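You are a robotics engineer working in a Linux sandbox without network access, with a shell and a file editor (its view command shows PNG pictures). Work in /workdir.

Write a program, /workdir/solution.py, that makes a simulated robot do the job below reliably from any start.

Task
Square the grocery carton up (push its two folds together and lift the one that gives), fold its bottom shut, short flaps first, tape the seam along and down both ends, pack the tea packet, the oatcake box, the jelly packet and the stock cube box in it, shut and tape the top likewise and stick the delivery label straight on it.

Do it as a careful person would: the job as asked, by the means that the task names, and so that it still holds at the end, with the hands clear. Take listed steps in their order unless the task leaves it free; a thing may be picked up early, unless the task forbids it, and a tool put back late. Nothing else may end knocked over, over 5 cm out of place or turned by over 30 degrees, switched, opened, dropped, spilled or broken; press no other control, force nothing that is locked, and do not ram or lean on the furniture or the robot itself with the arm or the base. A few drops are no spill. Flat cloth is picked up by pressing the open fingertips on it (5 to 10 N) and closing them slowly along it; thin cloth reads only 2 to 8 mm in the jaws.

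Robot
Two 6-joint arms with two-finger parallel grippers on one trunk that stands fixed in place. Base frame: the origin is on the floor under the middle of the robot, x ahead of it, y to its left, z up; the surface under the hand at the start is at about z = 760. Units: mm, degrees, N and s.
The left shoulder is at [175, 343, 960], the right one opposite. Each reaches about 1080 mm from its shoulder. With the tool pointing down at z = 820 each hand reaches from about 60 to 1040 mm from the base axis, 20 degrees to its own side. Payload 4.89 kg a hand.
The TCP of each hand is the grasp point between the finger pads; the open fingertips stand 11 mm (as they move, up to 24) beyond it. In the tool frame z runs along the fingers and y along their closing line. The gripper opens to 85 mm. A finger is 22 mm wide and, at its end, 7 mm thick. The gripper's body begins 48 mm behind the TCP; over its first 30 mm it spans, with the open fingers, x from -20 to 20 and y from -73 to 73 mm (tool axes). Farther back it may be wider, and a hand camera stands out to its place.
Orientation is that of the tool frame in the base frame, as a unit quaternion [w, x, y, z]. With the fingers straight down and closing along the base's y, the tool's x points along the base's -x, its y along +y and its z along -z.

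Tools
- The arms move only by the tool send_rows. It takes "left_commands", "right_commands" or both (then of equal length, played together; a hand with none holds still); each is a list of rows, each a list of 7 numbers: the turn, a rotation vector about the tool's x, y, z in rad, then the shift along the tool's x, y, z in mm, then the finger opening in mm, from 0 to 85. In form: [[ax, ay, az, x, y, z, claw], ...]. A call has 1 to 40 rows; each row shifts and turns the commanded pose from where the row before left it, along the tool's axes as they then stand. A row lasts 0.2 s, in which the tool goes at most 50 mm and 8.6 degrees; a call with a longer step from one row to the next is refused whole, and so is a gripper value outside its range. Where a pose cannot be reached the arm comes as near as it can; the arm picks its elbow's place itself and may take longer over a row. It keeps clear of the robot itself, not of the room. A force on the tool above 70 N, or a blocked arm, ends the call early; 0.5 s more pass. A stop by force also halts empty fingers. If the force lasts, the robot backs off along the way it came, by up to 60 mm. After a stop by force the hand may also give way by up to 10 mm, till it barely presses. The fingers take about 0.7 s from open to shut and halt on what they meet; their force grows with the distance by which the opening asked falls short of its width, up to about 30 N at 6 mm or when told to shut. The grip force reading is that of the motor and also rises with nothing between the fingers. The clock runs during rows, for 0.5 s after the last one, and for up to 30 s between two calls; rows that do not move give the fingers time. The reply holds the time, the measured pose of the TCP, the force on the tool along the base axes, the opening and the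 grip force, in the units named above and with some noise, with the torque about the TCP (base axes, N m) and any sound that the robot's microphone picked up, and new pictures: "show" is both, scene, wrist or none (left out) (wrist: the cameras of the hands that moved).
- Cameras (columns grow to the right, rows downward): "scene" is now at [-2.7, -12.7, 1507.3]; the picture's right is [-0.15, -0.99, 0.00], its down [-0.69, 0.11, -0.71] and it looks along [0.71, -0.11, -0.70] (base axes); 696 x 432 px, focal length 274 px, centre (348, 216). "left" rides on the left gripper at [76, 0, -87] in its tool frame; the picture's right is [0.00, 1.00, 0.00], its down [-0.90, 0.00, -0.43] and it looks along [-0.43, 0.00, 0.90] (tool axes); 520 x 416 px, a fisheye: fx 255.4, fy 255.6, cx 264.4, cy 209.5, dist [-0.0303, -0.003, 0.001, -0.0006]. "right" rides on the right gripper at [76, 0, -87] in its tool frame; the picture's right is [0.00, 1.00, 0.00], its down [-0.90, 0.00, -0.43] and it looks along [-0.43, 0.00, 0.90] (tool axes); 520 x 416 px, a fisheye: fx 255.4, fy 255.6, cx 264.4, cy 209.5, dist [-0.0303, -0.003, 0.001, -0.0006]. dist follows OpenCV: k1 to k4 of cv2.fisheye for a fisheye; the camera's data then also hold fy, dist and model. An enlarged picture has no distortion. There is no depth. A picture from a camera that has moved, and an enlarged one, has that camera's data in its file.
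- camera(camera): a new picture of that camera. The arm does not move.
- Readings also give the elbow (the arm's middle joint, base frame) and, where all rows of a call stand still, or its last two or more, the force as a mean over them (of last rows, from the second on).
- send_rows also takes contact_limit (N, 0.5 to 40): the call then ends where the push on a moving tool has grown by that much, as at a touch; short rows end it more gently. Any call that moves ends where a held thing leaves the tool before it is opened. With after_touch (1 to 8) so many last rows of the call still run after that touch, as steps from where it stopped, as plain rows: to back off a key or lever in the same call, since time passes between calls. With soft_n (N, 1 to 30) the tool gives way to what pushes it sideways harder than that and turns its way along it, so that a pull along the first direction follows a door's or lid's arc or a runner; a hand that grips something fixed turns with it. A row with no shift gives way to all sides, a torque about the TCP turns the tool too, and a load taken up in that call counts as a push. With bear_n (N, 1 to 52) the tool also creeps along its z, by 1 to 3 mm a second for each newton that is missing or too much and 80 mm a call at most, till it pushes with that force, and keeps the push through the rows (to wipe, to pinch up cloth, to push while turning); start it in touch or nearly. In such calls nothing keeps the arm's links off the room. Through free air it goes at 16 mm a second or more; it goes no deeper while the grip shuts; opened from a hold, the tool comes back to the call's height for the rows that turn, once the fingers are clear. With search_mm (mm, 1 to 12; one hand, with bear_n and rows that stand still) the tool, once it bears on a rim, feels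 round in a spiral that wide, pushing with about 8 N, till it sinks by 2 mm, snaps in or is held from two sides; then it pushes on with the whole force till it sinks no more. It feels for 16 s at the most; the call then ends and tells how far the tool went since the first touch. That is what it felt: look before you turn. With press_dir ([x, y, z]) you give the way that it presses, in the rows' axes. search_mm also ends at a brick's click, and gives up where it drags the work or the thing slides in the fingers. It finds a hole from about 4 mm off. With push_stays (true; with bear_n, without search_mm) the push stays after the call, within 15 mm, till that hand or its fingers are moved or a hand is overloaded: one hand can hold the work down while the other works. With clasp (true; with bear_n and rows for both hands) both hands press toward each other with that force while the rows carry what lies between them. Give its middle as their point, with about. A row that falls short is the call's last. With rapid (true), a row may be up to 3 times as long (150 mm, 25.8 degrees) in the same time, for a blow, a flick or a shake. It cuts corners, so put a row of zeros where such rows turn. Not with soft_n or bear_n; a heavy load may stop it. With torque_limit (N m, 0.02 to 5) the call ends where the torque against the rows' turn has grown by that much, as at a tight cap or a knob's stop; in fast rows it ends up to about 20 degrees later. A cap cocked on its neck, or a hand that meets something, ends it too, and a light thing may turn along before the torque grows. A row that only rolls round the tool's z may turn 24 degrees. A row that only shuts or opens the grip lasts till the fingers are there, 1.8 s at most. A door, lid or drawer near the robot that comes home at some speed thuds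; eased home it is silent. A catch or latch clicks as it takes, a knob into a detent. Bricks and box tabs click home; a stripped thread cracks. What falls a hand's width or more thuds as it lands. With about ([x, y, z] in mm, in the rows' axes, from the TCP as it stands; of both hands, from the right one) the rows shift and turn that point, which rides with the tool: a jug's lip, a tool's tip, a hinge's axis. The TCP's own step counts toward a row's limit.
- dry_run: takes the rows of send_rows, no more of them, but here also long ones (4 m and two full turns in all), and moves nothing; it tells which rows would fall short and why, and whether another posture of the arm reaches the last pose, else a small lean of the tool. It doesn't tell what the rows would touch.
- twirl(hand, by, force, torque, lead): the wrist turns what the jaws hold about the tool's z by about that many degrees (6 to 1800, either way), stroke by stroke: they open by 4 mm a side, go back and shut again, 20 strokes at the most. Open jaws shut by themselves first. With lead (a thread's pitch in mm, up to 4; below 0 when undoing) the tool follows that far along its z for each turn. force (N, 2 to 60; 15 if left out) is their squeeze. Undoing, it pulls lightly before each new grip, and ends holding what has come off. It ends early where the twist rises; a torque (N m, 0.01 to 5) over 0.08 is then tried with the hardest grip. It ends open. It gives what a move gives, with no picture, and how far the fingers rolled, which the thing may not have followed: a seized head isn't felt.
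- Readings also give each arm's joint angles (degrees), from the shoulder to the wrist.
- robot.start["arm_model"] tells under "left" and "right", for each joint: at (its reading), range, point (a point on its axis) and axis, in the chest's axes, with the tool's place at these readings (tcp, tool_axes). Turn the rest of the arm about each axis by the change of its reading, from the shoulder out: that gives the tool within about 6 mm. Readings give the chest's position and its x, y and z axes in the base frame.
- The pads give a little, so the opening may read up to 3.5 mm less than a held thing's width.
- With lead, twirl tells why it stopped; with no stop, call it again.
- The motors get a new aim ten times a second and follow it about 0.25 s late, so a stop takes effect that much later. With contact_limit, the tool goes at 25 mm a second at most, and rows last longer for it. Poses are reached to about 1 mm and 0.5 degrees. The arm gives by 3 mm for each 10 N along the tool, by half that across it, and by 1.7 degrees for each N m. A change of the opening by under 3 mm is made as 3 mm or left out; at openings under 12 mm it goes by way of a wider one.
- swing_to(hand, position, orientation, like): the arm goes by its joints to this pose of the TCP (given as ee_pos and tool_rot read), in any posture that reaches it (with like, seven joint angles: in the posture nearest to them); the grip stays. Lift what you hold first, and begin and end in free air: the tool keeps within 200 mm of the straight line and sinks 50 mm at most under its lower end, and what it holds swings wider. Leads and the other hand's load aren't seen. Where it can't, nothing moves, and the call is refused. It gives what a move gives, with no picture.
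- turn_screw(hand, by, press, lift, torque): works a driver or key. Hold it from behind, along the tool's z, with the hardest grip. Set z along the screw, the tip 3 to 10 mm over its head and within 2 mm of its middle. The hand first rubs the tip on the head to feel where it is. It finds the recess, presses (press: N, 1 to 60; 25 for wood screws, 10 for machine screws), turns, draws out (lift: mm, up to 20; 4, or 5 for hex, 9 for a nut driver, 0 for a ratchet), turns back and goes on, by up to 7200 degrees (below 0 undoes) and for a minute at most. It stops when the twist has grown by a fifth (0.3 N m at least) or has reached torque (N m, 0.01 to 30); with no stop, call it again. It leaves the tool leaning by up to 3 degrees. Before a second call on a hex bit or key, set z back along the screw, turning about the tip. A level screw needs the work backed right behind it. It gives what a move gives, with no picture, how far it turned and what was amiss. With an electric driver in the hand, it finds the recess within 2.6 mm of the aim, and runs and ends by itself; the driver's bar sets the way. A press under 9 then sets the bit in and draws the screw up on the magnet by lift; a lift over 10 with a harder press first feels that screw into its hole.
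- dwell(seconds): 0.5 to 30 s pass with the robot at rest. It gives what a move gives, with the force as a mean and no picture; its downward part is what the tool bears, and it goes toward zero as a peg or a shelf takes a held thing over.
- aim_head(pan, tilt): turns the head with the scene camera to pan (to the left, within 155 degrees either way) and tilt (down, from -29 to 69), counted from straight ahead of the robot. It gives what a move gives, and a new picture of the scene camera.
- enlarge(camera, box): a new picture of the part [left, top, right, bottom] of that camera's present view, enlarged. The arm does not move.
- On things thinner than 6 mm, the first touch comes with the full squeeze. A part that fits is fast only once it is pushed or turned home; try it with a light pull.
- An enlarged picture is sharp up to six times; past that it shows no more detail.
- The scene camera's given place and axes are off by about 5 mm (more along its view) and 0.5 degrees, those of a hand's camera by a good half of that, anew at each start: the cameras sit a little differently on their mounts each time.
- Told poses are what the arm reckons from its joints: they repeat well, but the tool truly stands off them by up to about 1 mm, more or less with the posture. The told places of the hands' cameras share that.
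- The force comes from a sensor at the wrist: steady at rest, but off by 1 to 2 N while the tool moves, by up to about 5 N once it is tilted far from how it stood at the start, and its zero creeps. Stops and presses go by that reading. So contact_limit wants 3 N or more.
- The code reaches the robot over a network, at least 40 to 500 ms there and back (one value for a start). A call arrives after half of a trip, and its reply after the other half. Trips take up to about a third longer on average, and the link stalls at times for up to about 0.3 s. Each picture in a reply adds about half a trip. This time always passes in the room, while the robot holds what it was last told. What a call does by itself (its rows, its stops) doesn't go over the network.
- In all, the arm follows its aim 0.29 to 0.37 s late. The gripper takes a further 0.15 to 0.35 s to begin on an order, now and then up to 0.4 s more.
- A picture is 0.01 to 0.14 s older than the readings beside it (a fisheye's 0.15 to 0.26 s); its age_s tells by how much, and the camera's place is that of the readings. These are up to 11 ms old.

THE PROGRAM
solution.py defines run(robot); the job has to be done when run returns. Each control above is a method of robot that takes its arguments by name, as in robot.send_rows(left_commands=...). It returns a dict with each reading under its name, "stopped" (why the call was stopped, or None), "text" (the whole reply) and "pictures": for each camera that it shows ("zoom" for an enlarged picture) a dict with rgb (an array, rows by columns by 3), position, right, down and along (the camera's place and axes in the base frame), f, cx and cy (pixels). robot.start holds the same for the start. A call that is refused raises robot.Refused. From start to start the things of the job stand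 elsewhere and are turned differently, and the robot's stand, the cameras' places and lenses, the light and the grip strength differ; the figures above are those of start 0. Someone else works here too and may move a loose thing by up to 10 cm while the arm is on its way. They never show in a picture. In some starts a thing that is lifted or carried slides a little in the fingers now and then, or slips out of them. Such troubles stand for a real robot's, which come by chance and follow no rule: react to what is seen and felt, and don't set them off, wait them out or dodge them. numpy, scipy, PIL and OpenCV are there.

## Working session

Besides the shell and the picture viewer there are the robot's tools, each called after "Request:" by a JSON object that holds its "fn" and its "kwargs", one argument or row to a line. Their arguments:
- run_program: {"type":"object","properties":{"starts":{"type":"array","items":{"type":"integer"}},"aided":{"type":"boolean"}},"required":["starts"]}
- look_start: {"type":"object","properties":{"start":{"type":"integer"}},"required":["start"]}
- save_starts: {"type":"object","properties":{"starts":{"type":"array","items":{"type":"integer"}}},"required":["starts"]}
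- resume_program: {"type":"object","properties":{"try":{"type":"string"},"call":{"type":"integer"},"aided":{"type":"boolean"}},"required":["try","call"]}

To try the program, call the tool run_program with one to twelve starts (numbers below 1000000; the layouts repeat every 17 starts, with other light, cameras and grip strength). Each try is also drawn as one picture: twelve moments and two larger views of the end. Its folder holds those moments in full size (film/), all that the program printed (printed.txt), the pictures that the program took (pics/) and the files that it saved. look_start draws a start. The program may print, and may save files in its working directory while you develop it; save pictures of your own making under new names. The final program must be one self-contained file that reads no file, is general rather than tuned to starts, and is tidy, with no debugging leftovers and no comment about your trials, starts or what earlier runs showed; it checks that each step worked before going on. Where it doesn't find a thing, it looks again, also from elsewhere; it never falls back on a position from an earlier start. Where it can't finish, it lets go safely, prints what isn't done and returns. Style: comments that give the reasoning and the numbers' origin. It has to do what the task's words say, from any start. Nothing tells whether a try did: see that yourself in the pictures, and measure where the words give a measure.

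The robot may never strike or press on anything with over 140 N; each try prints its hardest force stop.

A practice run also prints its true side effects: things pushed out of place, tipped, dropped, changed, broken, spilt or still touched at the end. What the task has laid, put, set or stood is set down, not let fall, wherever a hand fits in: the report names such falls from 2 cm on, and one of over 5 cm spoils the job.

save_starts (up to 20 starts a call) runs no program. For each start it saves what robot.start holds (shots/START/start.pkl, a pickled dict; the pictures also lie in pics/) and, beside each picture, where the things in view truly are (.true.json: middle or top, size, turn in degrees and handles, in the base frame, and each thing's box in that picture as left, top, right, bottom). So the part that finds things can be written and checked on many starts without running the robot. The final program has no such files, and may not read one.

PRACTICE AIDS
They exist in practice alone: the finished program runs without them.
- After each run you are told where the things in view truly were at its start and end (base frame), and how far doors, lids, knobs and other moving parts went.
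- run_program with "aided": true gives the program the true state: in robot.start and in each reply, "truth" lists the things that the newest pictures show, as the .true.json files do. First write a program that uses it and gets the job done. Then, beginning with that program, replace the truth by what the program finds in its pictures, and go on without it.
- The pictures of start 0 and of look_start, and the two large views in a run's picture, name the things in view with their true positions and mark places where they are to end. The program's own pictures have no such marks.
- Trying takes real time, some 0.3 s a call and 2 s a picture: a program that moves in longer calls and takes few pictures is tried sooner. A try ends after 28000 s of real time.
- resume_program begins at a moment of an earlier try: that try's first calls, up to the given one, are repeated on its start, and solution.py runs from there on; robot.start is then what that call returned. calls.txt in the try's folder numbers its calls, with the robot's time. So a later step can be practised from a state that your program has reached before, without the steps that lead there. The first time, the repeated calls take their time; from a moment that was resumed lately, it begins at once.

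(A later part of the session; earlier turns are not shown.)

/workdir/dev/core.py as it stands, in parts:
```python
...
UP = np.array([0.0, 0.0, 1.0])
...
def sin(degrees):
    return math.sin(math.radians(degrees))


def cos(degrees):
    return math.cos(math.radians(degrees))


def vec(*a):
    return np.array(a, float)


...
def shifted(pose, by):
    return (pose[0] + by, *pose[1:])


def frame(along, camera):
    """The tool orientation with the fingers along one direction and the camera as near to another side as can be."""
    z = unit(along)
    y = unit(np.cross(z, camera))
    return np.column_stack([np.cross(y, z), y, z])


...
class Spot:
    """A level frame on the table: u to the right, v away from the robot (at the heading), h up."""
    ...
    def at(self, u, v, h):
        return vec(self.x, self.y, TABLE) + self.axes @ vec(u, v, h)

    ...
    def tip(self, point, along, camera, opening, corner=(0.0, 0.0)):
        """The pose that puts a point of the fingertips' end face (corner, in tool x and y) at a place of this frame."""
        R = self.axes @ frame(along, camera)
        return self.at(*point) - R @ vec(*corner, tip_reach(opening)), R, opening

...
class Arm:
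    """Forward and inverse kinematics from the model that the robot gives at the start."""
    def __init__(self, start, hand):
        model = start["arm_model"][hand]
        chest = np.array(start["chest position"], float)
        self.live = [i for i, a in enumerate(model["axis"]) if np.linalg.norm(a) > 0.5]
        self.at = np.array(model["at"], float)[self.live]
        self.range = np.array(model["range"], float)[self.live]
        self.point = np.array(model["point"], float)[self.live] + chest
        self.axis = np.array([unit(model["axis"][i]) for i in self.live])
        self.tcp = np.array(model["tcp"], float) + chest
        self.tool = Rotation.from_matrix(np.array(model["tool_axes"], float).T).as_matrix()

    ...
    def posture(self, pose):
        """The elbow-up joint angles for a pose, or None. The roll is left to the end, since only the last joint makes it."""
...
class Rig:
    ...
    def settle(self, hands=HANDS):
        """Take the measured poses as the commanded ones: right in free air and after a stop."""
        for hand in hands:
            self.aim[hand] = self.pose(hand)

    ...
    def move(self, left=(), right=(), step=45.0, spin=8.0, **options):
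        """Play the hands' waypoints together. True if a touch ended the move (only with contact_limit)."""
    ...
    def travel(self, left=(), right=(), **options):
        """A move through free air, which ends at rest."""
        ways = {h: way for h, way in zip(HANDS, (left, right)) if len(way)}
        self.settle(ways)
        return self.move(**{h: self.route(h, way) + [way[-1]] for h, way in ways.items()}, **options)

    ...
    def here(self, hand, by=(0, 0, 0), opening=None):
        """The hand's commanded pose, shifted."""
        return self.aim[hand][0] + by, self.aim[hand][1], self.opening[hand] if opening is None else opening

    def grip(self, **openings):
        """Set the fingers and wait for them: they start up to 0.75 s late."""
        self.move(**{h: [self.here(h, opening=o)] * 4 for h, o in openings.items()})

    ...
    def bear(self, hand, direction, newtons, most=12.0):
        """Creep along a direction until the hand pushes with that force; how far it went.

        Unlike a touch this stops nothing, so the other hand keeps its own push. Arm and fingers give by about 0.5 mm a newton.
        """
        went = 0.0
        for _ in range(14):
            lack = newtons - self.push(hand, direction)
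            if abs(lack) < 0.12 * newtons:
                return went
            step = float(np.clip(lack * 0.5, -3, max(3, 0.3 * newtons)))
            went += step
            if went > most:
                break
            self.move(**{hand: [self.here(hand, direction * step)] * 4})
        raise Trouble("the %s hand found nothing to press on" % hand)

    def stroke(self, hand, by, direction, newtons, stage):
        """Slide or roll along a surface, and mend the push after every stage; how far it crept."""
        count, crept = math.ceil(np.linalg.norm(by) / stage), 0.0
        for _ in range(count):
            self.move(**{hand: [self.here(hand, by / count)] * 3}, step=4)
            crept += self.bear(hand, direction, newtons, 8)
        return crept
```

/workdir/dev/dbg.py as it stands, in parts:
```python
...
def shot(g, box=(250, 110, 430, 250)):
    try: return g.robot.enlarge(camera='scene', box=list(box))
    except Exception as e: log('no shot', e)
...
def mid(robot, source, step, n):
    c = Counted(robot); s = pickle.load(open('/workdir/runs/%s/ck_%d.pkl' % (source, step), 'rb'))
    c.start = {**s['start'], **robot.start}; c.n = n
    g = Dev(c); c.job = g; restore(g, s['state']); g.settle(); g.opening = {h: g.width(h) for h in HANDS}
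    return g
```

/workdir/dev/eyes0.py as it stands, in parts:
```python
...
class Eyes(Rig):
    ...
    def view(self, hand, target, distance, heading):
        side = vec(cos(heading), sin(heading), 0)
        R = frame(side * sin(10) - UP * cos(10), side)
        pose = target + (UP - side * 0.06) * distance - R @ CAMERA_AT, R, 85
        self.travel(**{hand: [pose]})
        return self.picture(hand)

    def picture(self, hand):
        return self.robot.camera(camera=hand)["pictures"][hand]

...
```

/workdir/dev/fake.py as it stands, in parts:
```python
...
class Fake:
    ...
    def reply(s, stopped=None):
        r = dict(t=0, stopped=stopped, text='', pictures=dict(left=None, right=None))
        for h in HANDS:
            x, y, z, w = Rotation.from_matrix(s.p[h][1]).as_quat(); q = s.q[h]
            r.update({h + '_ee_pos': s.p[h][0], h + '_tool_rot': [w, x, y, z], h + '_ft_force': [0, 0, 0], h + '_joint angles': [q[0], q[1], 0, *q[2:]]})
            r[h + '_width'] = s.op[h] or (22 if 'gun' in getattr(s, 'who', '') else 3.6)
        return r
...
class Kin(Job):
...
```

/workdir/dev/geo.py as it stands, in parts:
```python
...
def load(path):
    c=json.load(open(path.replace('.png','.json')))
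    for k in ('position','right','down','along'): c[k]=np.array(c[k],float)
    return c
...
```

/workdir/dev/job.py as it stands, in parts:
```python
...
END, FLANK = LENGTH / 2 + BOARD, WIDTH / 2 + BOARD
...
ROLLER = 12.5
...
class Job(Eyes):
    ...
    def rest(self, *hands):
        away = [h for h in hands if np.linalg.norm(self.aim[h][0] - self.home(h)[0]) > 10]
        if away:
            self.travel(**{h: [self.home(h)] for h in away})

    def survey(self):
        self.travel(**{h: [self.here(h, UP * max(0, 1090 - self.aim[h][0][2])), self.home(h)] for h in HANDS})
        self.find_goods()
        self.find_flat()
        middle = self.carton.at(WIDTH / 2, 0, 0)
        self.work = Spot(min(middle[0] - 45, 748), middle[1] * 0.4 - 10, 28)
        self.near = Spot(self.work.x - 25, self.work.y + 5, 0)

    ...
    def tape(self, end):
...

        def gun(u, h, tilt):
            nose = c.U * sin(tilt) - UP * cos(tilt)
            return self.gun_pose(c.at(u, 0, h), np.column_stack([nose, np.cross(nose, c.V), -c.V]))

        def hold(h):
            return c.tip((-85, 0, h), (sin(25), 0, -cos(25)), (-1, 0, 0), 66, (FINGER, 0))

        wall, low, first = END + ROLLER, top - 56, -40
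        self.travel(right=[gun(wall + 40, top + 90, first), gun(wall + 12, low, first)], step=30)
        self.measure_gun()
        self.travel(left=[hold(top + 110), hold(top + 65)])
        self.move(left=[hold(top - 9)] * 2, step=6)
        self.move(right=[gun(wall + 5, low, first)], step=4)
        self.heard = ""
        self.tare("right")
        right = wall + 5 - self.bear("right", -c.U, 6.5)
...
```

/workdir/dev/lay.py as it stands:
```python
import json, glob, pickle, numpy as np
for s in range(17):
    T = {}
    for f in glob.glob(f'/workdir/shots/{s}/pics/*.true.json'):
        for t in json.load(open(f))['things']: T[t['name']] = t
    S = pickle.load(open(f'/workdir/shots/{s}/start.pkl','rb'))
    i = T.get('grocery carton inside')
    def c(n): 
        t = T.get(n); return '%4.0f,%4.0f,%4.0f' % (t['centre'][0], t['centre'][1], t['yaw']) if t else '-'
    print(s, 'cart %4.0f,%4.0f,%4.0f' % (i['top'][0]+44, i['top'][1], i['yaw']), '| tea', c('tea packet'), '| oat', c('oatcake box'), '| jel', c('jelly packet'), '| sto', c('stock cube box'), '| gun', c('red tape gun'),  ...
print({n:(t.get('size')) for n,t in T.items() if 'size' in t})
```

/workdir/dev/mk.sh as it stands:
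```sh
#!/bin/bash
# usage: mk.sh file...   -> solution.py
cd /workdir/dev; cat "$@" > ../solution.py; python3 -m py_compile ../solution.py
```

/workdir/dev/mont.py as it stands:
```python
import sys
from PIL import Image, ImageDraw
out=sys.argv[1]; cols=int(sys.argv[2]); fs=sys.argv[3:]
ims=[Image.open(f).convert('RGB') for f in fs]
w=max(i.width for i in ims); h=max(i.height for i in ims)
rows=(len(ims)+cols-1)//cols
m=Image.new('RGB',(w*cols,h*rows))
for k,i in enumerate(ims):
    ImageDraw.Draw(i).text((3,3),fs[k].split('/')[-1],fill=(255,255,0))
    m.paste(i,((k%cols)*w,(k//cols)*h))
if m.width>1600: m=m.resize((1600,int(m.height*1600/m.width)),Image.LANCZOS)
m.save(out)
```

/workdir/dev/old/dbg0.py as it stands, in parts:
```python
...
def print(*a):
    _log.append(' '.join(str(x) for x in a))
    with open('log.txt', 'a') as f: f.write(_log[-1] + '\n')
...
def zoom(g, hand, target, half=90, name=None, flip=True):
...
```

View /tmp/m.png

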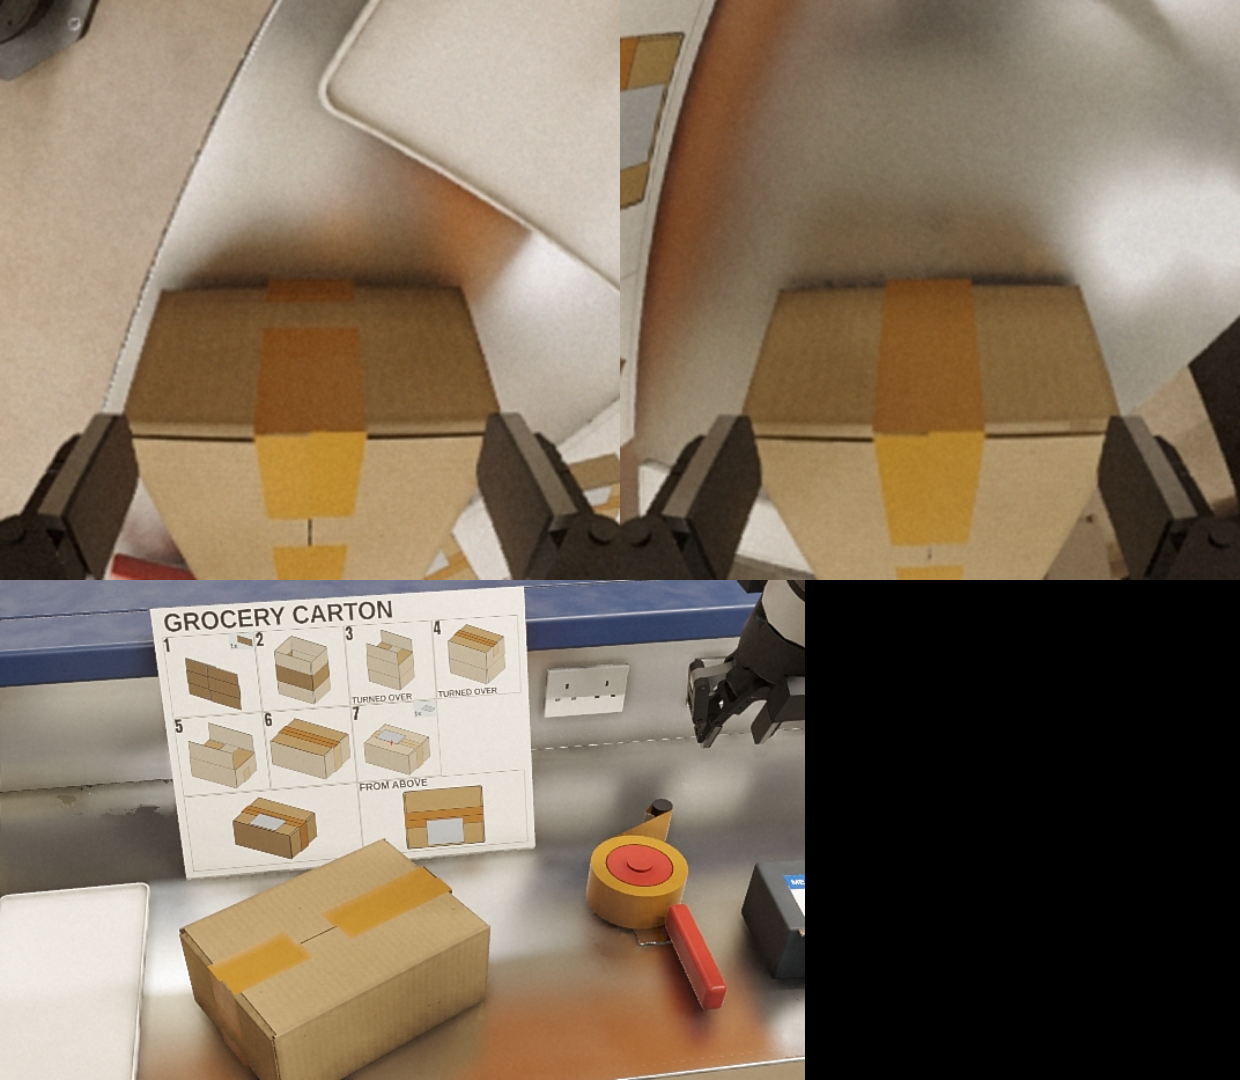

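```bash
cd /workdir/dev; cat ortho.py; cat > /tmp/w.py <<'E'
import pickle,sys
exec(open('/workdir/dev/core.py').read())
def project(pic,P):
    L=(P-np.array(pic['position']))@np.array([pic['right'],pic['down'],pic['along']]).T
    r=np.hypot(L[...,0],L[...,1]); th=np.arctan2(r,L[...,2]); k=pic['dist']
    d=th*(1+k[0]*th**2+k[1]*th**4+k[2]*th**6+k[3]*th**8)/np.maximum(r,1e-9)
    return np.stack([pic['cx']+pic['f']*d*L[...,0],pic['cy']+pic['fy']*d*L[...,1]],-1)
c=Spot(697.3,-39.8,27.2); out=[]
for n,k in ((366,-1),(370,1)):
    d=pickle.load(open(f'/workdir/runs/040_start0/pic_{n}.pkl','rb')); pic=d['pic']
    v,h=np.meshgrid(np.arange(-100,100,1/3),np.arange(115,-10,-1/3))
    P=c.at(k*123.5,0,0)+v[...,None]*c.V+h[...,None]*UP
    uv=project(pic,P).astype(np.float32); im=cv2.remap(pic['rgb'],uv[...,0],uv[...,1],cv2.INTER_CUBIC)
    im=np.clip(im*1.5,0,255).astype(np.uint8)
    for hh in range(0,110,10): cv2.putText(im,str(hh),(2,int((115-hh)*3)+4),0,0.4,(255,255,255)); cv2.line(im,(170,int((115-hh)*3)),(190,int((115-hh)*3)),(255,255,255))
    out.append(im)
cv2.imwrite('/tmp/m.png',np.hstack(out)[...,::-1])
E
python3 /tmp/w.py
```

```text
import pickle, cv2, numpy as np, sys
def project(pic, P):
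    d = (P - np.array(pic['position'])) @ np.column_stack([pic['right'], pic['down'], pic['along']])
    if 'dist' not in pic or pic['dist'] is None:
        return np.stack([pic['cx'] + pic['f'] * d[..., 0] / d[..., 2], pic['cy'] + pic['f'] * d[..., 1] / d[..., 2]], -1)
    r = np.hypot(d[..., 0], d[..., 1]) + 1e-9; th = np.arctan2(r, d[..., 2]); k = pic['dist']
    s = th * (1 + k[0] * th**2 + k[1] * th**4 + k[2] * th**6 + k[3] * th**8) / r
    return np.stack([pic['cx'] + pic['f'] * s * d[..., 0], pic['cy'] + pic['fy'] * s * d[..., 1]], -1)
def ortho(pic, z, x0, x1, y0, y1, res=1.0):
    X, Y = np.meshgrid(np.arange(x1, x0, -res), np.arange(y1, y0, -res), indexing='ij')
    uv = project(pic, np.stack([X, Y, np.full_like(X, z)], -1)).astype(np.float32)
    return cv2.remap(pic['rgb'], uv[..., 0], uv[..., 1], cv2.INTER_LINEAR)
if __name__ == '__main__':
    ims = []
    for s in (0, 1, 4, 8, 11, 13):
        S = pickle.load(open(f'/workdir/shots/{s}/start.pkl', 'rb')); p = S['pictures']['right']
        if s == 0: print({k: v for k, v in p.items() if k != 'rgb'})
        im = ortho(p, 760., 480., 1080., -650., 450., 1.5)[:, :, ::-1].copy()
        for x in range(500, 1080, 50): r = int((1080 - x) / 1.5); cv2.line(im, (0, r), (20, r), (0, 255, 255)); cv2.line(im, (400, r), (410, r), (0, 255, 255)); cv2.putText(im, str(x), (22, r + 4), 0, 0.35, (0, 255, 255))
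        for y in range(-600, 450, 100): c = int((450 - y) / 1.5); cv2.line(im, (c, 0), (c, 400), (255, 255, 0)); cv2.putText(im, str(y), (c + 2, 395), 0, 0.35, (0, 255, 255))
        cv2.putText(im, str(s), (80, 20), 0, 0.7, (0, 255, 255), 2); ims.append(im)
    cv2.imwrite('/tmp/m.png', np.vstack([np.hstack(ims[i:i + 2]) for i in (0, 2, 4)]))
```

View /tmp/m.png

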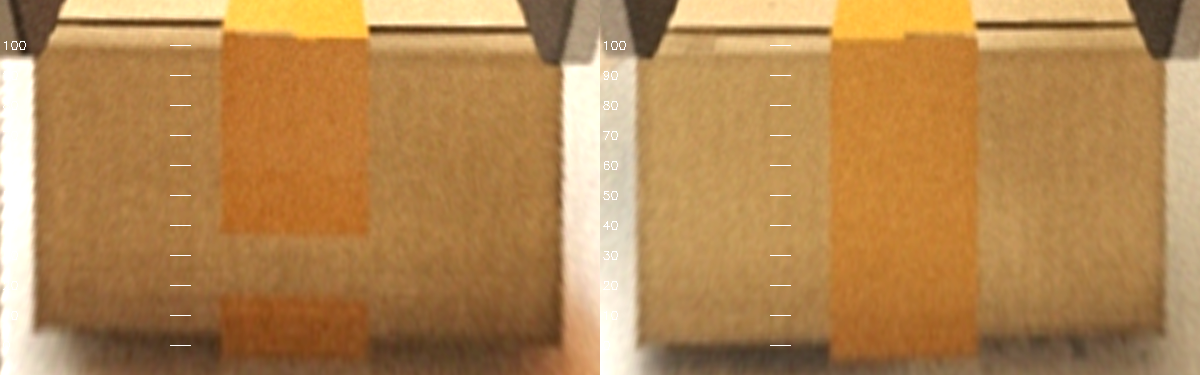

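```bash
cd /workdir/dev
python3 - <<'E'
s=open('core.py').read()
s=s.replace("if abs(lack) < 0.12 * newtons:","if -0.35 * newtons < lack < 0.12 * newtons:")
s=s.replace("""        count, crept = math.ceil(np.linalg.norm(by) / stage), 0.0
""","""        count, crept = math.ceil(np.linalg.norm(by) / stage), self.bear(hand, direction, newtons, 8)
""")
open('core.py','w').write(s)
s=open('job.py').read()
s=s.replace("wall, low, first = END + ROLLER, top - 56, -40","wall, low, first = END + ROLLER, top - 47, -40")
open('job.py','w').write(s)
E
cat > x2.py <<'E'


def run(robot):
    g = mid(robot, '040_start0', 15, 372)
    L = Spot(674, -557, -4)
    g.view("right", L.at(0, 0, 75), 170, 0)
    for tilt, side, aim in ((60, 0, (0, -30, 60)), (75, 0, (0, -40, 66))):
        R = L.axes @ frame((0, sin(tilt - 25), -cos(tilt - 25)), (0, -1, 0)) 
        R = L.axes @ frame((0, sin(tilt), -cos(tilt)), UP)
        pose = L.at(*aim) - R @ vec(0, 0, 110), R, 85
        g.travel(right=[pose]); g.picture("right")
        robot.enlarge(camera="right", box=[160, 130, 370, 300])
    R = L.axes @ frame((sin(70), 0.2, -cos(70)), UP)
    g.travel(right=[(L.at(-150, -60, 220), R, 85)])
    g.travel(right=[(L.at(-50, -40, 95) - R @ vec(0, 0, 60), R, 85)]); g.picture("right")
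    g.travel(right=[(L.at(-150, -60, 220), R, 85)]); g.rest("right")
    g.view("left", g.carton.at(0, 0, 104), 260, g.carton.heading)
E
./mk.sh core.py eyes0.py job.py dbg.py x2.py; python3 - <<'E'
import json,glob
for n in range(17):
    for f in glob.glob(f'/workdir/shots/{n}/pics/*.true.json'):
        T={t['name']:t for t in json.load(open(f))['things']}
        if 'delivery label' in T and 'label feeder' in T:
            print(n,T['delivery label']['centre'],T['delivery label']['yaw'],T['delivery label']['size'],{k:v for k,v in T['label feeder'].items() if k not in('name','box')}); break
E
```

```text
0 [674.0, -557.0, 835.0] -94.0 [76.0, 114.0, 0.0] {'centre': [700.0, -559.0, 797.0], 'size': [120.0, 118.0, 75.0], 'yaw': -94.0, 'tilt': 0, 'foot_top_z': [760.0, 835.0]}
3 [739.0, -523.0, 835.0] -89.0 [76.0, 114.0, 0.0] {'centre': [765.0, -523.0, 797.0], 'size': [120.0, 118.0, 75.0], 'yaw': -89.0, 'tilt': 0, 'foot_top_z': [760.0, 835.0]}
12 [710.0, -580.0, 835.0] -89.0 [76.0, 114.0, 0.0] {'centre': [736.0, -580.0, 797.0], 'size': [120.0, 118.0, 75.0], 'yaw': -89.0, 'tilt': 0, 'foot_top_z': [760.0, 835.0]}
14 [719.0, -476.0, 835.0] -91.0 [76.0, 114.0, 0.0] {'centre': [745.0, -477.0, 797.0], 'size': [120.0, 118.0, 75.0], 'yaw': -91.0, 'tilt': 0, 'foot_top_z': [760.0, 835.0]}
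```

```bash
cd /workdir/dev; cat > fk.py <<'E'
import sys
args = sys.argv[1:]; sys.argv = sys.argv[:1]
exec(open('/workdir/dev/fake.py').read().split("if __name__")[0])
exec(compile(open(args[0]).read(), 'sol', 'exec'))
Fake.enlarge = lambda s, **k: s.reply()
for n in map(int, args[1:]):
    r = Fake(n); g = Kin(r); r.job = g; r.step = 'look'; g.survey(); g.carton = g.work; r.step = 'label top'; r.bad.clear()
    t = r.T['delivery label']; g.label = Spot(*t['centre'][:2], t['yaw'] + 90)
    try: trial(g)
    except Trouble as e: print(n, 'TROUBLE', e, r.who)
    for k, v in r.bad.items(): print(n, k[1:], '%.0f' % v[0], v[1])
E
cat > x2.py <<'E'


def trial(g):
    L = Spot(674, -557, -4)
    g.view("right", L.at(0, 0, 75), 170, 0)
    for tilt, aim in ((45, (0, -40, 70)), (75, (0, -50, 70))):
        R = L.axes @ frame((0, sin(tilt), -cos(tilt)), UP)
        pose = L.at(*aim) - R @ vec(0, 0, 90), R, 85
        g.travel(right=[pose]); g.picture("right")
    g.travel(right=[shifted(pose, UP * 150)]); g.rest("right")
    g.view("left", g.carton.at(0, 0, 104), 260, g.carton.heading)


def run(robot):
    trial(mid(robot, '040_start0', 15, 372))
E
python3 fk.py x2.py 0;  ./mk.sh core.py eyes0.py job.py dbg.py x2.py
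```

```text
0 ('trial:9<<module>:9', 'right limit') -0 -54.4,59.4,146.6,273.2,41.9,162.6
```

```bash
cd /workdir/dev; sed -i 's/(75, (0, -50, 70))/(65, (0, -50, 70))/' x2.py; python3 fk.py x2.py 0;  ./mk.sh core.py eyes0.py job.py dbg.py x2.py; python3 - <<'E'
import cv2
a=cv2.imread('/workdir/runs/040_start0/film.png'); cv2.imwrite('/tmp/m.png',a[600:])
E
```

```text
(no output)
```

View /tmp/m.png

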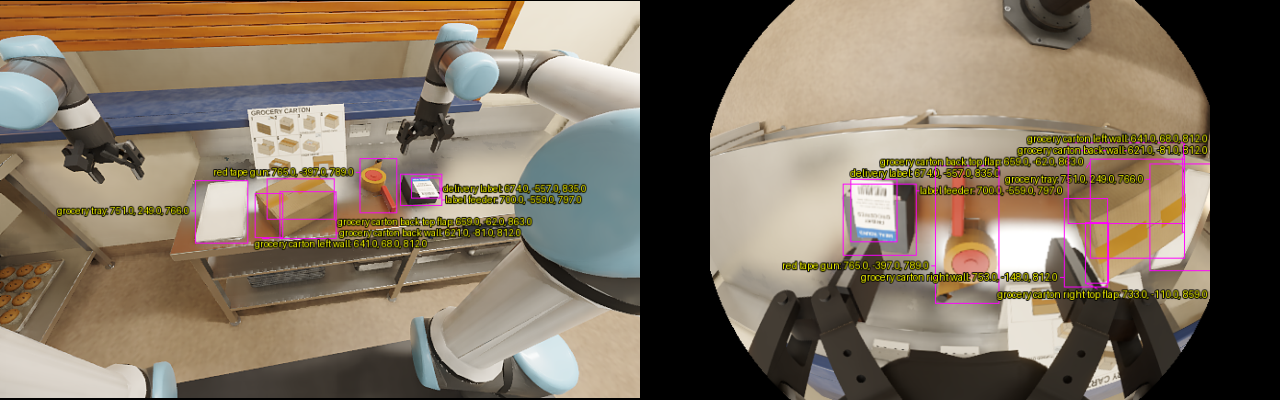

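Request:
{"fn": "resume_program", "kwargs": {
  "try": "040_start0",
  "call": 372,
  "aided": true
}}

```text
start 0: the program ran to its end; ended at 1050 s after 10 calls; force stops 0; side effects: none; picture: runs/041_start0/film.png
truly, at the start (base frame, mm): tea packet middle [640.0, 247.0, 784.0], turned -88.0 degrees; grocery carton inside top [706.0, 19.0, 848.0], turned -96.0 degrees; oatcake box middle [719.0, 247.0, 784.0], turned -92.0 degrees; jelly packet middle [798.0, 246.0, 778.0], turned -89.0 degrees; stock cube box middle [877.0, 245.0, 777.0], turned -93.0 degrees; delivery label middle [674.0, -557.0, 835.0], turned -94.0 degrees; grocery carton right bottom flap middle [641.0, -180.0, 765.0], turned to -0.0 degrees (shut 90.0, open 0.0); grocery carton back bottom flap middle [640.0, -145.0, 772.0], turned to 0.0 degrees (shut 90.0, open 0.0); grocery carton back wall middle [734.0, -154.0, 772.0], turned to 178.0 degrees (shut 90.0, open 0.0); red tape gun middle [758.0, -397.0, 789.0], turned -1.0 degrees; grocery carton back top flap middle [827.0, -163.0, 772.0], turned to 0.0 degrees (shut 90.0, open 0.0); label feeder middle [700.0, -559.0, 797.0], turned -94.0 degrees; grocery carton front bottom flap middle [657.0, 24.0, 762.0], turned to 0.0 degrees (shut 90.0, open 0.0); grocery carton left bottom flap middle [664.0, 59.0, 769.0], turned to 0.0 degrees (shut 90.0, open 0.0); grocery carton left wall middle [754.0, 50.0, 769.0], turned to 2.0 degrees (shut 90.0, open 0.0)
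truly, at the end (base frame, mm): grocery carton middle [779.0, -10.0, 812.0], turned -63.0 degrees; delivery label middle [674.0, -557.0, 835.0], turned -94.0 degrees; grocery carton back top flap middle [664.0, -72.0, 865.0], turned to 88.1 degrees (shut 90.0, open 0.0); grocery carton left top flap middle [667.0, 19.0, 859.0], turned to 89.7 degrees (shut 90.0, open 0.0); grocery carton front top flap middle [741.0, -30.0, 864.0], turned to 88.2 degrees (shut 90.0, open 0.0); grocery carton right top flap middle [738.0, -121.0, 859.0], turned to 89.6 degrees (shut 90.0, open 0.0); grocery carton back wall middle [626.0, -92.0, 812.0], turned to 91.1 degrees (shut 90.0, open 0.0); grocery carton left wall middle [647.0, 58.0, 812.0], turned to 88.9 degrees (shut 90.0, open 0.0); grocery carton right wall middle [758.0, -159.0, 812.0], turned to 88.9 degrees (shut 90.0, open 0.0); label feeder middle [700.0, -559.0, 797.0], turned -94.0 degrees; red tape gun middle [763.0, -397.0, 789.0], turned -1.0 degrees; grocery box leaflet middle [1011.0, -90.0, 893.0], turned -91.0 degrees; grocery tray middle [751.0, 249.0, 766.0], turned -91.0 degrees
truly, parts that move: grocery carton right bottom flap turns from 90 (shut) to 0 (open) degrees: -0 at the start, -0 to 89.7 on the way, 89.7 at the end; grocery carton back bottom flap turns from 90 (shut) to 0 (open) degrees: 0 at the start, 0 to 0 on the way, 0 at the end; grocery carton back wall turns from 90 (shut) to 0 (open) degrees: 178 at the start, 91.1 to 178 on the way, 91.1 at the end; grocery carton back top flap turns from 90 (shut) to 0 (open) degrees: 0 at the start, 0 to 90.3 on the way, 88.1 at the end; grocery carton front bottom flap turns from 90 (shut) to 0 (open) degrees: 0 at the start, 0 to 0 on the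 way, 0 at the end; grocery carton left bottom flap turns from 90 (shut) to 0 (open) degrees: 0 at the start, 0 to 0 on the way, 0 at the end; grocery carton left wall turns from 90 (shut) to 0 (open) degrees: 2 at the start, 2 to 88.9 on the way, 88.9 at the end; grocery carton left top flap turns from 90 (shut) to 0 (open) degrees: 87.9 at the start, 87.9 to 90 on the way, 89.7 at the end
```

```bash
cd /workdir/runs/041_start0; ls pics; python3 ../../dev/mont.py /tmp/m.png 2 $(ls pics/*.png | tail -4); cat log.txt | cut -c1-150
```

```text
433_right.json
433_right.png
435_right.json
435_right.png
437_right.json
437_right.png
441_left.json
441_left.png
373 t1032 view:315<trial:880 |r 606,-557,907 F0.2,-0.4,0.4 w85
374 t0 view:316<trial:880 camera rw=89
375 t1035 trial:884 |r 571,-550,893 F-0.6,-1.4,0.7 w85
376 t0 trial:884 camera rw=89
377 t1037 trial:884 |r 543,-548,869 F-0.8,-1.8,0.4 w85
378 t0 trial:884 camera rw=89
379 t1039 trial:885 |r 542,-547,1017 F-1.0,-1.5,0.1 w85
380 t1045 rest:383<trial:885 |r 561,-401,1101 F0.0,-0.1,0.1 w85
381 t1050 view:315<trial:886 |l 631,-75,1025 F0.2,-0.5,0.4 w85
382 t0 view:316<trial:886 camera btf=88 bw=91 ftf=88 ltf=90 lw=89 rtf=90 rw=89
```

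View /tmp/m.png

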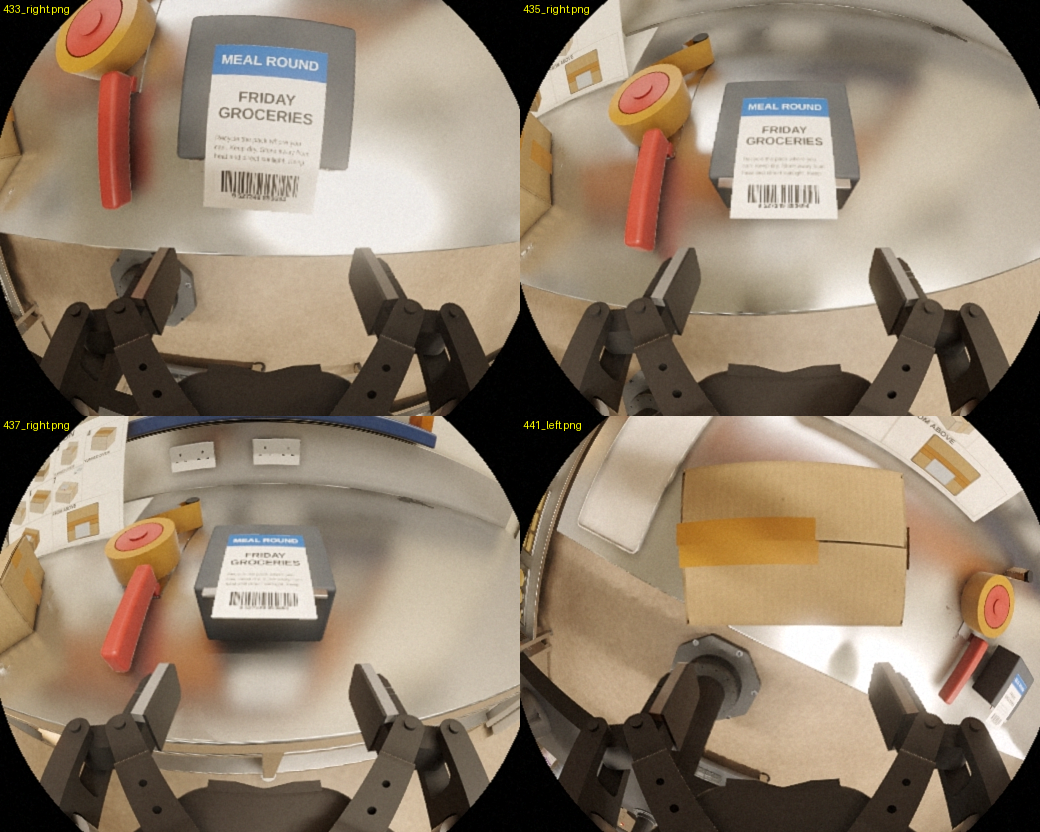

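```bash
cd /workdir/dev; cat > /tmp/k.py <<'E'
import pickle
exec(open('/workdir/dev/core.py').read())
np.set_printoptions(precision=0,suppress=True)
S=pickle.load(open('/workdir/shots/0/start.pkl','rb')); A=Arm(S,'right')
for L in ((660,-476),(660,-590),(674,-557),(869,-540)):
  for hd in (-30,0,20,45):
    out=[]
    for pitch in (70,80,88):
        s=Spot(*L,hd); R=s.axes@frame((0,sin(pitch),-cos(pitch)),(-1,0,0))
        p=vec(L[0]-57+18,L[1],835)-R[:,2]*24
        q=A.posture((p,R)); out.append(str(q))
    print(L,hd,*out)
E
python3 /tmp/k.py; python3 lay.py 2>/dev/null | head -30
```

```text
(660, -476) -30 [-11.  52. 135. 256. 108.  97.] [-10.  61. 130. 270. 109.  94.] [-10.  67. 125. 280. 110.  91.]
(660, -476) 0 [-35.  53. 141. 260.  57.  76.] [-37.  63. 136. 276.  54.  83.] [-37.  69. 131. 287.  53.  88.]
(660, -476) 20 [-46.  49. 139. 237.  31.  53.] [-48.  60. 133. 259.  24.  67.] [-48.  67. 125. 277.  22.  85.]
(660, -476) 45 [-49.  32. 132. 155.  20. -10.] [-50.  35. 131. 139.  11. -27.] [-51.  36. 123.  88.   6. -71.]
(660, -590) -30 [-30.  52. 135. 257.  90.  90.] [-30.  61. 131. 272.  90.  90.] [-30.  67. 126. 281.  90.  90.]
(660, -590) 0 [-51.  51. 137. 248.  43.  67.] [-53.  61. 131. 266.  39.  77.] [-53.  67. 125. 279.  37.  87.]
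(660, -590) 20 [-57.  44. 134. 210.  24.  34.] [-59.  56. 129. 233.  15.  49.] [-59.  65. 118. 262.  11.  80.]
(660, -590) 45 [-57.  32. 119. 122.  23. -32.] [-58.  36. 115.  98.  17. -54.] [-59.  42. 107.  67.  14. -82.]
(674, -557) -30 [-24.  52. 133. 255.  96.  92.] [-24.  60. 129. 270.  96.  91.] [-24.  67. 125. 279.  96.  90.]
(674, -557) 0 [-45.  51. 136. 250.  48.  71.] [-47.  61. 131. 268.  44.  80.] [-47.  67. 126. 280.  43.  88.]
(674, -557) 20 [-52.  46. 134. 220.  26.  43.] [-54.  58. 128. 243.  19.  59.] [-55.  65. 118. 266.  15.  83.]
(674, -557) 45 [-54.  33. 122. 132.  22. -24.] [-55.  36. 119. 110.  14. -45.] [-55.  40. 110.  71.  11. -79.]
(869, -540) -30 [-13.  56. 101. 227. 105.  96.] [-13.  63.  98. 240. 107.  93.] [-13.  68.  93. 249. 107.  91.]
(869, -540) 0 [-28.  55. 105. 228.  64.  80.] [-28.  62. 102. 242.  62.  85.] [-28.  68.  97. 252.  62.  89.]
(869, -540) 20 [-35.  55. 101. 215.  40.  64.] [-36.  63.  96. 232.  36.  76.] [-36.  69.  90. 245.  34.  87.]
(869, -540) 45 [-38.  52.  94. 164.  21.  19.] [-39.  60.  91. 180.  12.  30.] [-40.  73.  76. 218.   6.  70.]
0 cart  750,  19, -96 | tea  640, 247, -88 | oat  719, 247, -92 | jel  798, 246, -89 | sto  877, 245, -93 | gun  758,-397,  -1 | lab  674,-557, -94 | L [ 367.  638. 1026.] R [ 603. -258. 1039.]
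1 cart  742,  72, -91 | tea  644, 321, -89 | oat  723, 319, -93 | jel  802, 317, -90 | sto  881, 315, -94 | gun - | lab  796,-515, -86 | L [ 691.  350. 1050.] R [ 547. -123. 1100.]
2 cart  748,  68, -99 | tea  637, 320, -89 | oat  716, 319, -93 | jel  795, 318, -90 | sto  874, 317, -94 | gun  758,-327,  -1 | lab  794,-493, -94 | L [ 534.  261. 1083.] R [ 594. -193. 1105.]
3 cart  742,  72, -91 | tea  637, 320, -89 | oat  716, 319, -93 | jel  795, 318, -90 | sto  874, 317, -94 | gun  758,-327,  -1 | lab  739,-523, -89 | L [ 494.  364. 1106.] R [ 614. -176. 1011.]
4 cart  748,  -6, -93 | tea  648, 244, -89 | oat  727, 242, -93 | jel  806, 241, -90 | sto  885, 239, -94 | gun  766,-443,  -7 | lab  712,-591, -92 | L [ 708.  346. 1022.] R [ 604. -190. 1110.]
5 cart  743,  83, -95 | tea  647, 324, -92 | oat  726, 319, -96 | jel  805, 314, -93 | sto  884, 309, -97 | gun - | lab  796,-505, -96 | L [ 667.  390. 1010.] R [ 554.  -81. 1095.]
6 cart  742,  72, -91 | tea  651, 322, -91 | oat  730, 318, -95 | jel  809, 315, -92 | sto  888, 311, -96 | gun  758,-327,  -1 | lab  718,-482, -85 | L [ 502.  250. 1018.] R [ 639. -120. 1027.]
7 cart  804, -19,-100 | tea  707, 249, -89 | oat  786, 248, -93 | jel  865, 247, -90 | sto  944, 246, -94 | gun  828,-397,  -1 | lab  846,-570, -90 | L [ 562.  224. 1096.] R [ 584. -157. 1006.]
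8 cart  812,   2, -91 | tea  707, 249, -89 | oat  786, 248, -93 | jel  865, 247, -90 | sto  944, 246, -94 | gun  828,-397,  -1 | lab  869,-570, -86 | L [ 658.  284. 1006.] R [ 634. -177. 1017.]
9 cart  803, -14, -97 | tea  719, 246, -91 | oat  798, 243, -95 | jel  877, 239, -92 | sto  956, 235, -96 | gun  828,-397,  -1 | lab  811,-553, -96 | L [ 524.  199. 1106.] R [ 633. -234. 1050.]
10 cart  747,  94, -99 | tea  637, 320, -89 | oat  716, 319, -93 | jel  795, 318, -90 | sto  874, 317, -94 | gun  758,-327,  -1 | lab  709,-488, -90 | L [ 568.  443. 1029.] R [ 621. -143. 1062.]
11 cart  734,  -2, -92 | tea  637, 249, -89 | oat  716, 248, -93 | jel  795, 247, -90 | sto  874, 246, -94 | gun  758,-397,  -1 | lab  660,-544, -85 | L [ 633.  341. 1016.] R [ 530. -182. 1000.]
12 cart  742,   2, -91 | tea  637, 249, -89 | oat  716, 248, -93 | jel  795, 247, -90 | sto  874, 246, -94 | gun  758,-397,  -1 | lab  710,-580, -89 | L [ 701.  315. 1010.] R [ 669. -292. 1041.]
13 cart  745,  62,-101 | tea  652, 318, -89 | oat  731, 317, -93 | jel  810, 316, -90 | sto  889, 315, -94 | gun  758,-326,  -1 | lab  716,-493, -89 | L [ 616.  388. 1062.] R [ 553.  -92. 1074.]
14 cart  742,  72, -91 | tea  637, 320, -89 | oat  716, 319, -93 | jel  795, 318, -90 | sto  874, 317, -94 | gun  758,-327,  -1 | lab  719,-476, -91 | L [ 671.  438. 1008.] R [ 570. -196. 1066.]
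15 cart  742,  72, -91 | tea  637, 320, -89 | oat  716, 319, -93 | jel  795, 318, -90 | sto  874, 317, -94 | gun  758,-327,  -1 | lab  719,-476, -91 | L [ 533.  347. 1047.] R [ 595. -106. 1004.]
16 cart  742,  73, -91 | tea  637, 320, -89 | oat  716, 319, -93 | jel  795, 318, -90 | sto  874, 317, -94 | gun  758,-326,  -1 | lab  719,-476, -91 | L [ 512.  334. 1008.] R [ 552.  -94. 1081.]
{'grocery carton': [240.0, 101.0, 4.0], 'tea packet': [110.0, 52.0, 40.0], 'grocery carton inside': [228.0, 158.0], 'oatcake box': [115.0, 50.0, 40.0], 'jelly packet': [85.0, 54.0, 28.0], 'stock cube box': [75.0, 48.0, 26.0], 'delivery label': [76.0, 114.0, 0.0], 'grocery tray': [170.0, 320.0, 12.0], 'red tape gun': [307.0, 125.0, 58.0]}
```

```bash
cd /workdir/dev; cat > x2.py <<'E'


def trial(g):
    L = getattr(g, 'label', Spot(674, -557, -4))
    def pinch(v, h=0, op=24): return L.tip((0, v, 75 + h), (0, sin(74), -cos(74)), (1, 0, 0), op)
    def look(): g.picture("right"); shot(g, (370, 150, 490, 225))
    g.travel(right=[pinch(-110, 120), pinch(-75, 8)])
    g.settle(); g.move(right=[(pinch(-39, 0, 0)[0], pinch(-39)[1], 24)] * 3, step=5); look()
    g.grip(right=0); look()
    g.move(right=[g.here("right", UP * 10)] * 3, step=2); look()
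    g.move(right=[g.here("right", UP * 20)] * 3, step=2); look()
    g.move(right=[g.here("right", UP * 40 - L.V * 10)] * 3, step=4); look()
    g.move(right=[g.here("right", UP * 80)] * 5, step=10); look()


def run(robot):
    trial(mid(robot, '040_start0', 15, 372))
E
sed -i 's/^Fake.enlarge.*/Fake.enlarge = lambda s, **k: s.reply()/' fk.py; python3 fk.py x2.py 0 1 4 8 11 14;  ./mk.sh core.py eyes0.py job.py dbg.py x2.py
```

```text
(no output)
```

Request:
{"fn": "resume_program", "kwargs": {
  "try": "040_start0",
  "call": 372,
  "aided": true
}}

```text
start 0: the program ran to its end; ended at 1049 s after 19 calls; force stops 0; side effects: gb label is still touched; picture: runs/042_start0/film.png
truly, at the start (base frame, mm): tea packet middle [640.0, 247.0, 784.0], turned -88.0 degrees; grocery carton inside top [706.0, 19.0, 848.0], turned -96.0 degrees; oatcake box middle [719.0, 247.0, 784.0], turned -92.0 degrees; jelly packet middle [798.0, 246.0, 778.0], turned -89.0 degrees; stock cube box middle [877.0, 245.0, 777.0], turned -93.0 degrees; delivery label middle [674.0, -557.0, 835.0], turned -94.0 degrees; grocery carton right bottom flap middle [641.0, -180.0, 765.0], turned to -0.0 degrees (shut 90.0, open 0.0); grocery carton back bottom flap middle [640.0, -145.0, 772.0], turned to 0.0 degrees (shut 90.0, open 0.0); grocery carton back wall middle [734.0, -154.0, 772.0], turned to 178.0 degrees (shut 90.0, open 0.0); red tape gun middle [758.0, -397.0, 789.0], turned -1.0 degrees; grocery carton back top flap middle [827.0, -163.0, 772.0], turned to 0.0 degrees (shut 90.0, open 0.0); label feeder middle [700.0, -559.0, 797.0], turned -94.0 degrees; grocery carton front bottom flap middle [657.0, 24.0, 762.0], turned to 0.0 degrees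 (shut 90.0, open 0.0); grocery carton left bottom flap middle [664.0, 59.0, 769.0], turned to 0.0 degrees (shut 90.0, open 0.0); grocery carton left wall middle [754.0, 50.0, 769.0], turned to 2.0 degrees (shut 90.0, open 0.0)
truly, at the end (base frame, mm): grocery carton middle [779.0, -10.0, 812.0], turned -63.0 degrees; delivery label middle [656.0, -556.0, 964.0], turned -94.0 degrees; label feeder middle [700.0, -559.0, 797.0], turned -94.0 degrees; red tape gun middle [763.0, -397.0, 789.0], turned -1.0 degrees; grocery tray middle [751.0, 249.0, 766.0], turned -91.0 degrees
truly, parts that move: grocery carton right bottom flap turns from 90 (shut) to 0 (open) degrees: -0 at the start, -0 to -0 on the way, -0 at the end; grocery carton back bottom flap turns from 90 (shut) to 0 (open) degrees: 0 at the start, 0 to 0 on the way, 0 at the end; grocery carton back wall turns from 90 (shut) to 0 (open) degrees: 178 at the start, 91.1 to 178 on the way, 91.1 at the end; grocery carton back top flap turns from 90 (shut) to 0 (open) degrees: 0 at the start, 0 to 88.1 on the way, 88.1 at the end; grocery carton front bottom flap turns from 90 (shut) to 0 (open) degrees: 0 at the start, 0 to 0 on the way, 0 at the end; grocery carton left bottom flap turns from 90 (shut) to 0 (open) degrees: 0 at the start, 0 to 0 on the way, 0 at the end; grocery carton left wall turns from 90 (shut) to 0 (open) degrees: 2 at the start, 2 to 2 on the way, 2 at the end; grocery carton right top flap turns from 90 (shut) to 0 (open) degrees: 89.6 at the start, 89.6 to 89.6 on the way, 89.6 at the end
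```

```bash
cd /workdir/runs/042_start0; cut -c1-150 log.txt | grep -v "camera\|enlarge"; python3 - <<'E'
import cv2,glob,numpy as np,pickle
R=sorted(glob.glob('pics/*right.png')); Z=sorted(glob.glob('pics/*zoom.png'))
a=[cv2.resize(cv2.imread(f)[100:360,130:400],(400,385)) for f in R]; z=[cv2.resize(cv2.imread(f),(400,250)) for f in Z]
idx=[0,1,2,3,4,5]
cv2.imwrite('/tmp/m.png',np.vstack([np.hstack(a[:3]),np.hstack(z[:3]),np.hstack(a[3:]),np.hstack(z[3:])]))
for f in sorted(glob.glob('pic_*.pkl')):
    t=pickle.load(open(f,'rb'))['truth'].get('delivery label'); print(f,t and {k:v for k,v in t.items() if k!='name'})
E
```

```text
373 t1032 trial:882 |r 578,-550,849 F-0.9,-1.7,-0.1 w24
374 t1034 trial:883 |r 612,-553,842 F-0.8,-1.6,-0.1 w24
377 t1037 grip:260<trial:884 |r 612,-553,846 e0.4,0.1,4.2 F1.6,-1.9,11.4 w1
380 t1039 trial:885 |r 612,-552,852 F-0.9,-1.7,-0.1 w0
383 t1042 trial:886 |r 612,-553,872 F-0.8,-1.4,-0.4 w0
386 t1046 trial:887 |r 601,-552,911 F-0.6,-1.8,-0.3 w0
389 t1049 trial:888 |r 601,-552,991 F-0.9,-1.7,-0.1 w0
pic_375.pkl {'centre': [674.0, -557.0, 835.0], 'size': [76.0, 114.0, 0.0], 'yaw': -94.0, 'tilt': 0, 'foot_top_z': [834.0, 836.0]}
pic_376.pkl {'centre': [674.0, -557.0, 835.0], 'size': [76.0, 114.0, 0.0], 'yaw': -94.0, 'tilt': 0, 'foot_top_z': [834.0, 836.0]}
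pic_378.pkl {'centre': [675.0, -557.0, 840.0], 'size': [76.0, 114.0, 0.0], 'yaw': -94.0, 'tilt': 0, 'foot_top_z': [835.0, 844.0]}
pic_379.pkl {'centre': [675.0, -557.0, 840.0], 'size': [76.0, 114.0, 0.0], 'yaw': -94.0, 'tilt': 0, 'foot_top_z': [835.0, 844.0]}
pic_381.pkl {'centre': [674.0, -557.0, 843.0], 'size': [76.0, 114.0, 0.0], 'yaw': -94.0, 'tilt': 7, 'foot_top_z': [835.0, 851.0]}
pic_382.pkl {'centre': [674.0, -557.0, 843.0], 'size': [76.0, 114.0, 0.0], 'yaw': -94.0, 'tilt': 7, 'foot_top_z': [835.0, 851.0]}
pic_384.pkl {'centre': [671.0, -557.0, 853.0], 'size': [76.0, 114.0, 0.0], 'yaw': -94.0, 'tilt': 20, 'foot_top_z': [835.0, 871.0]}
pic_385.pkl {'centre': [671.0, -557.0, 853.0], 'size': [76.0, 114.0, 0.0], 'yaw': -94.0, 'tilt': 20, 'foot_top_z': [835.0, 871.0]}
pic_387.pkl {'centre': [657.0, -556.0, 884.0], 'size': [76.0, 114.0, 0.0], 'yaw': -94.0, 'tilt': 31, 'foot_top_z': [858.0, 910.0]}
pic_388.pkl {'centre': [657.0, -556.0, 884.0], 'size': [76.0, 114.0, 0.0], 'yaw': -94.0, 'tilt': 31, 'foot_top_z': [858.0, 910.0]}
pic_390.pkl {'centre': [656.0, -556.0, 964.0], 'size': [76.0, 114.0, 0.0], 'yaw': -94.0, 'tilt': 32, 'foot_top_z': [937.0, 990.0]}
pic_391.pkl {'centre': [656.0, -556.0, 964.0], 'size': [76.0, 114.0, 0.0], 'yaw': -94.0, 'tilt': 32, 'foot_top_z': [937.0, 990.0]}
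```

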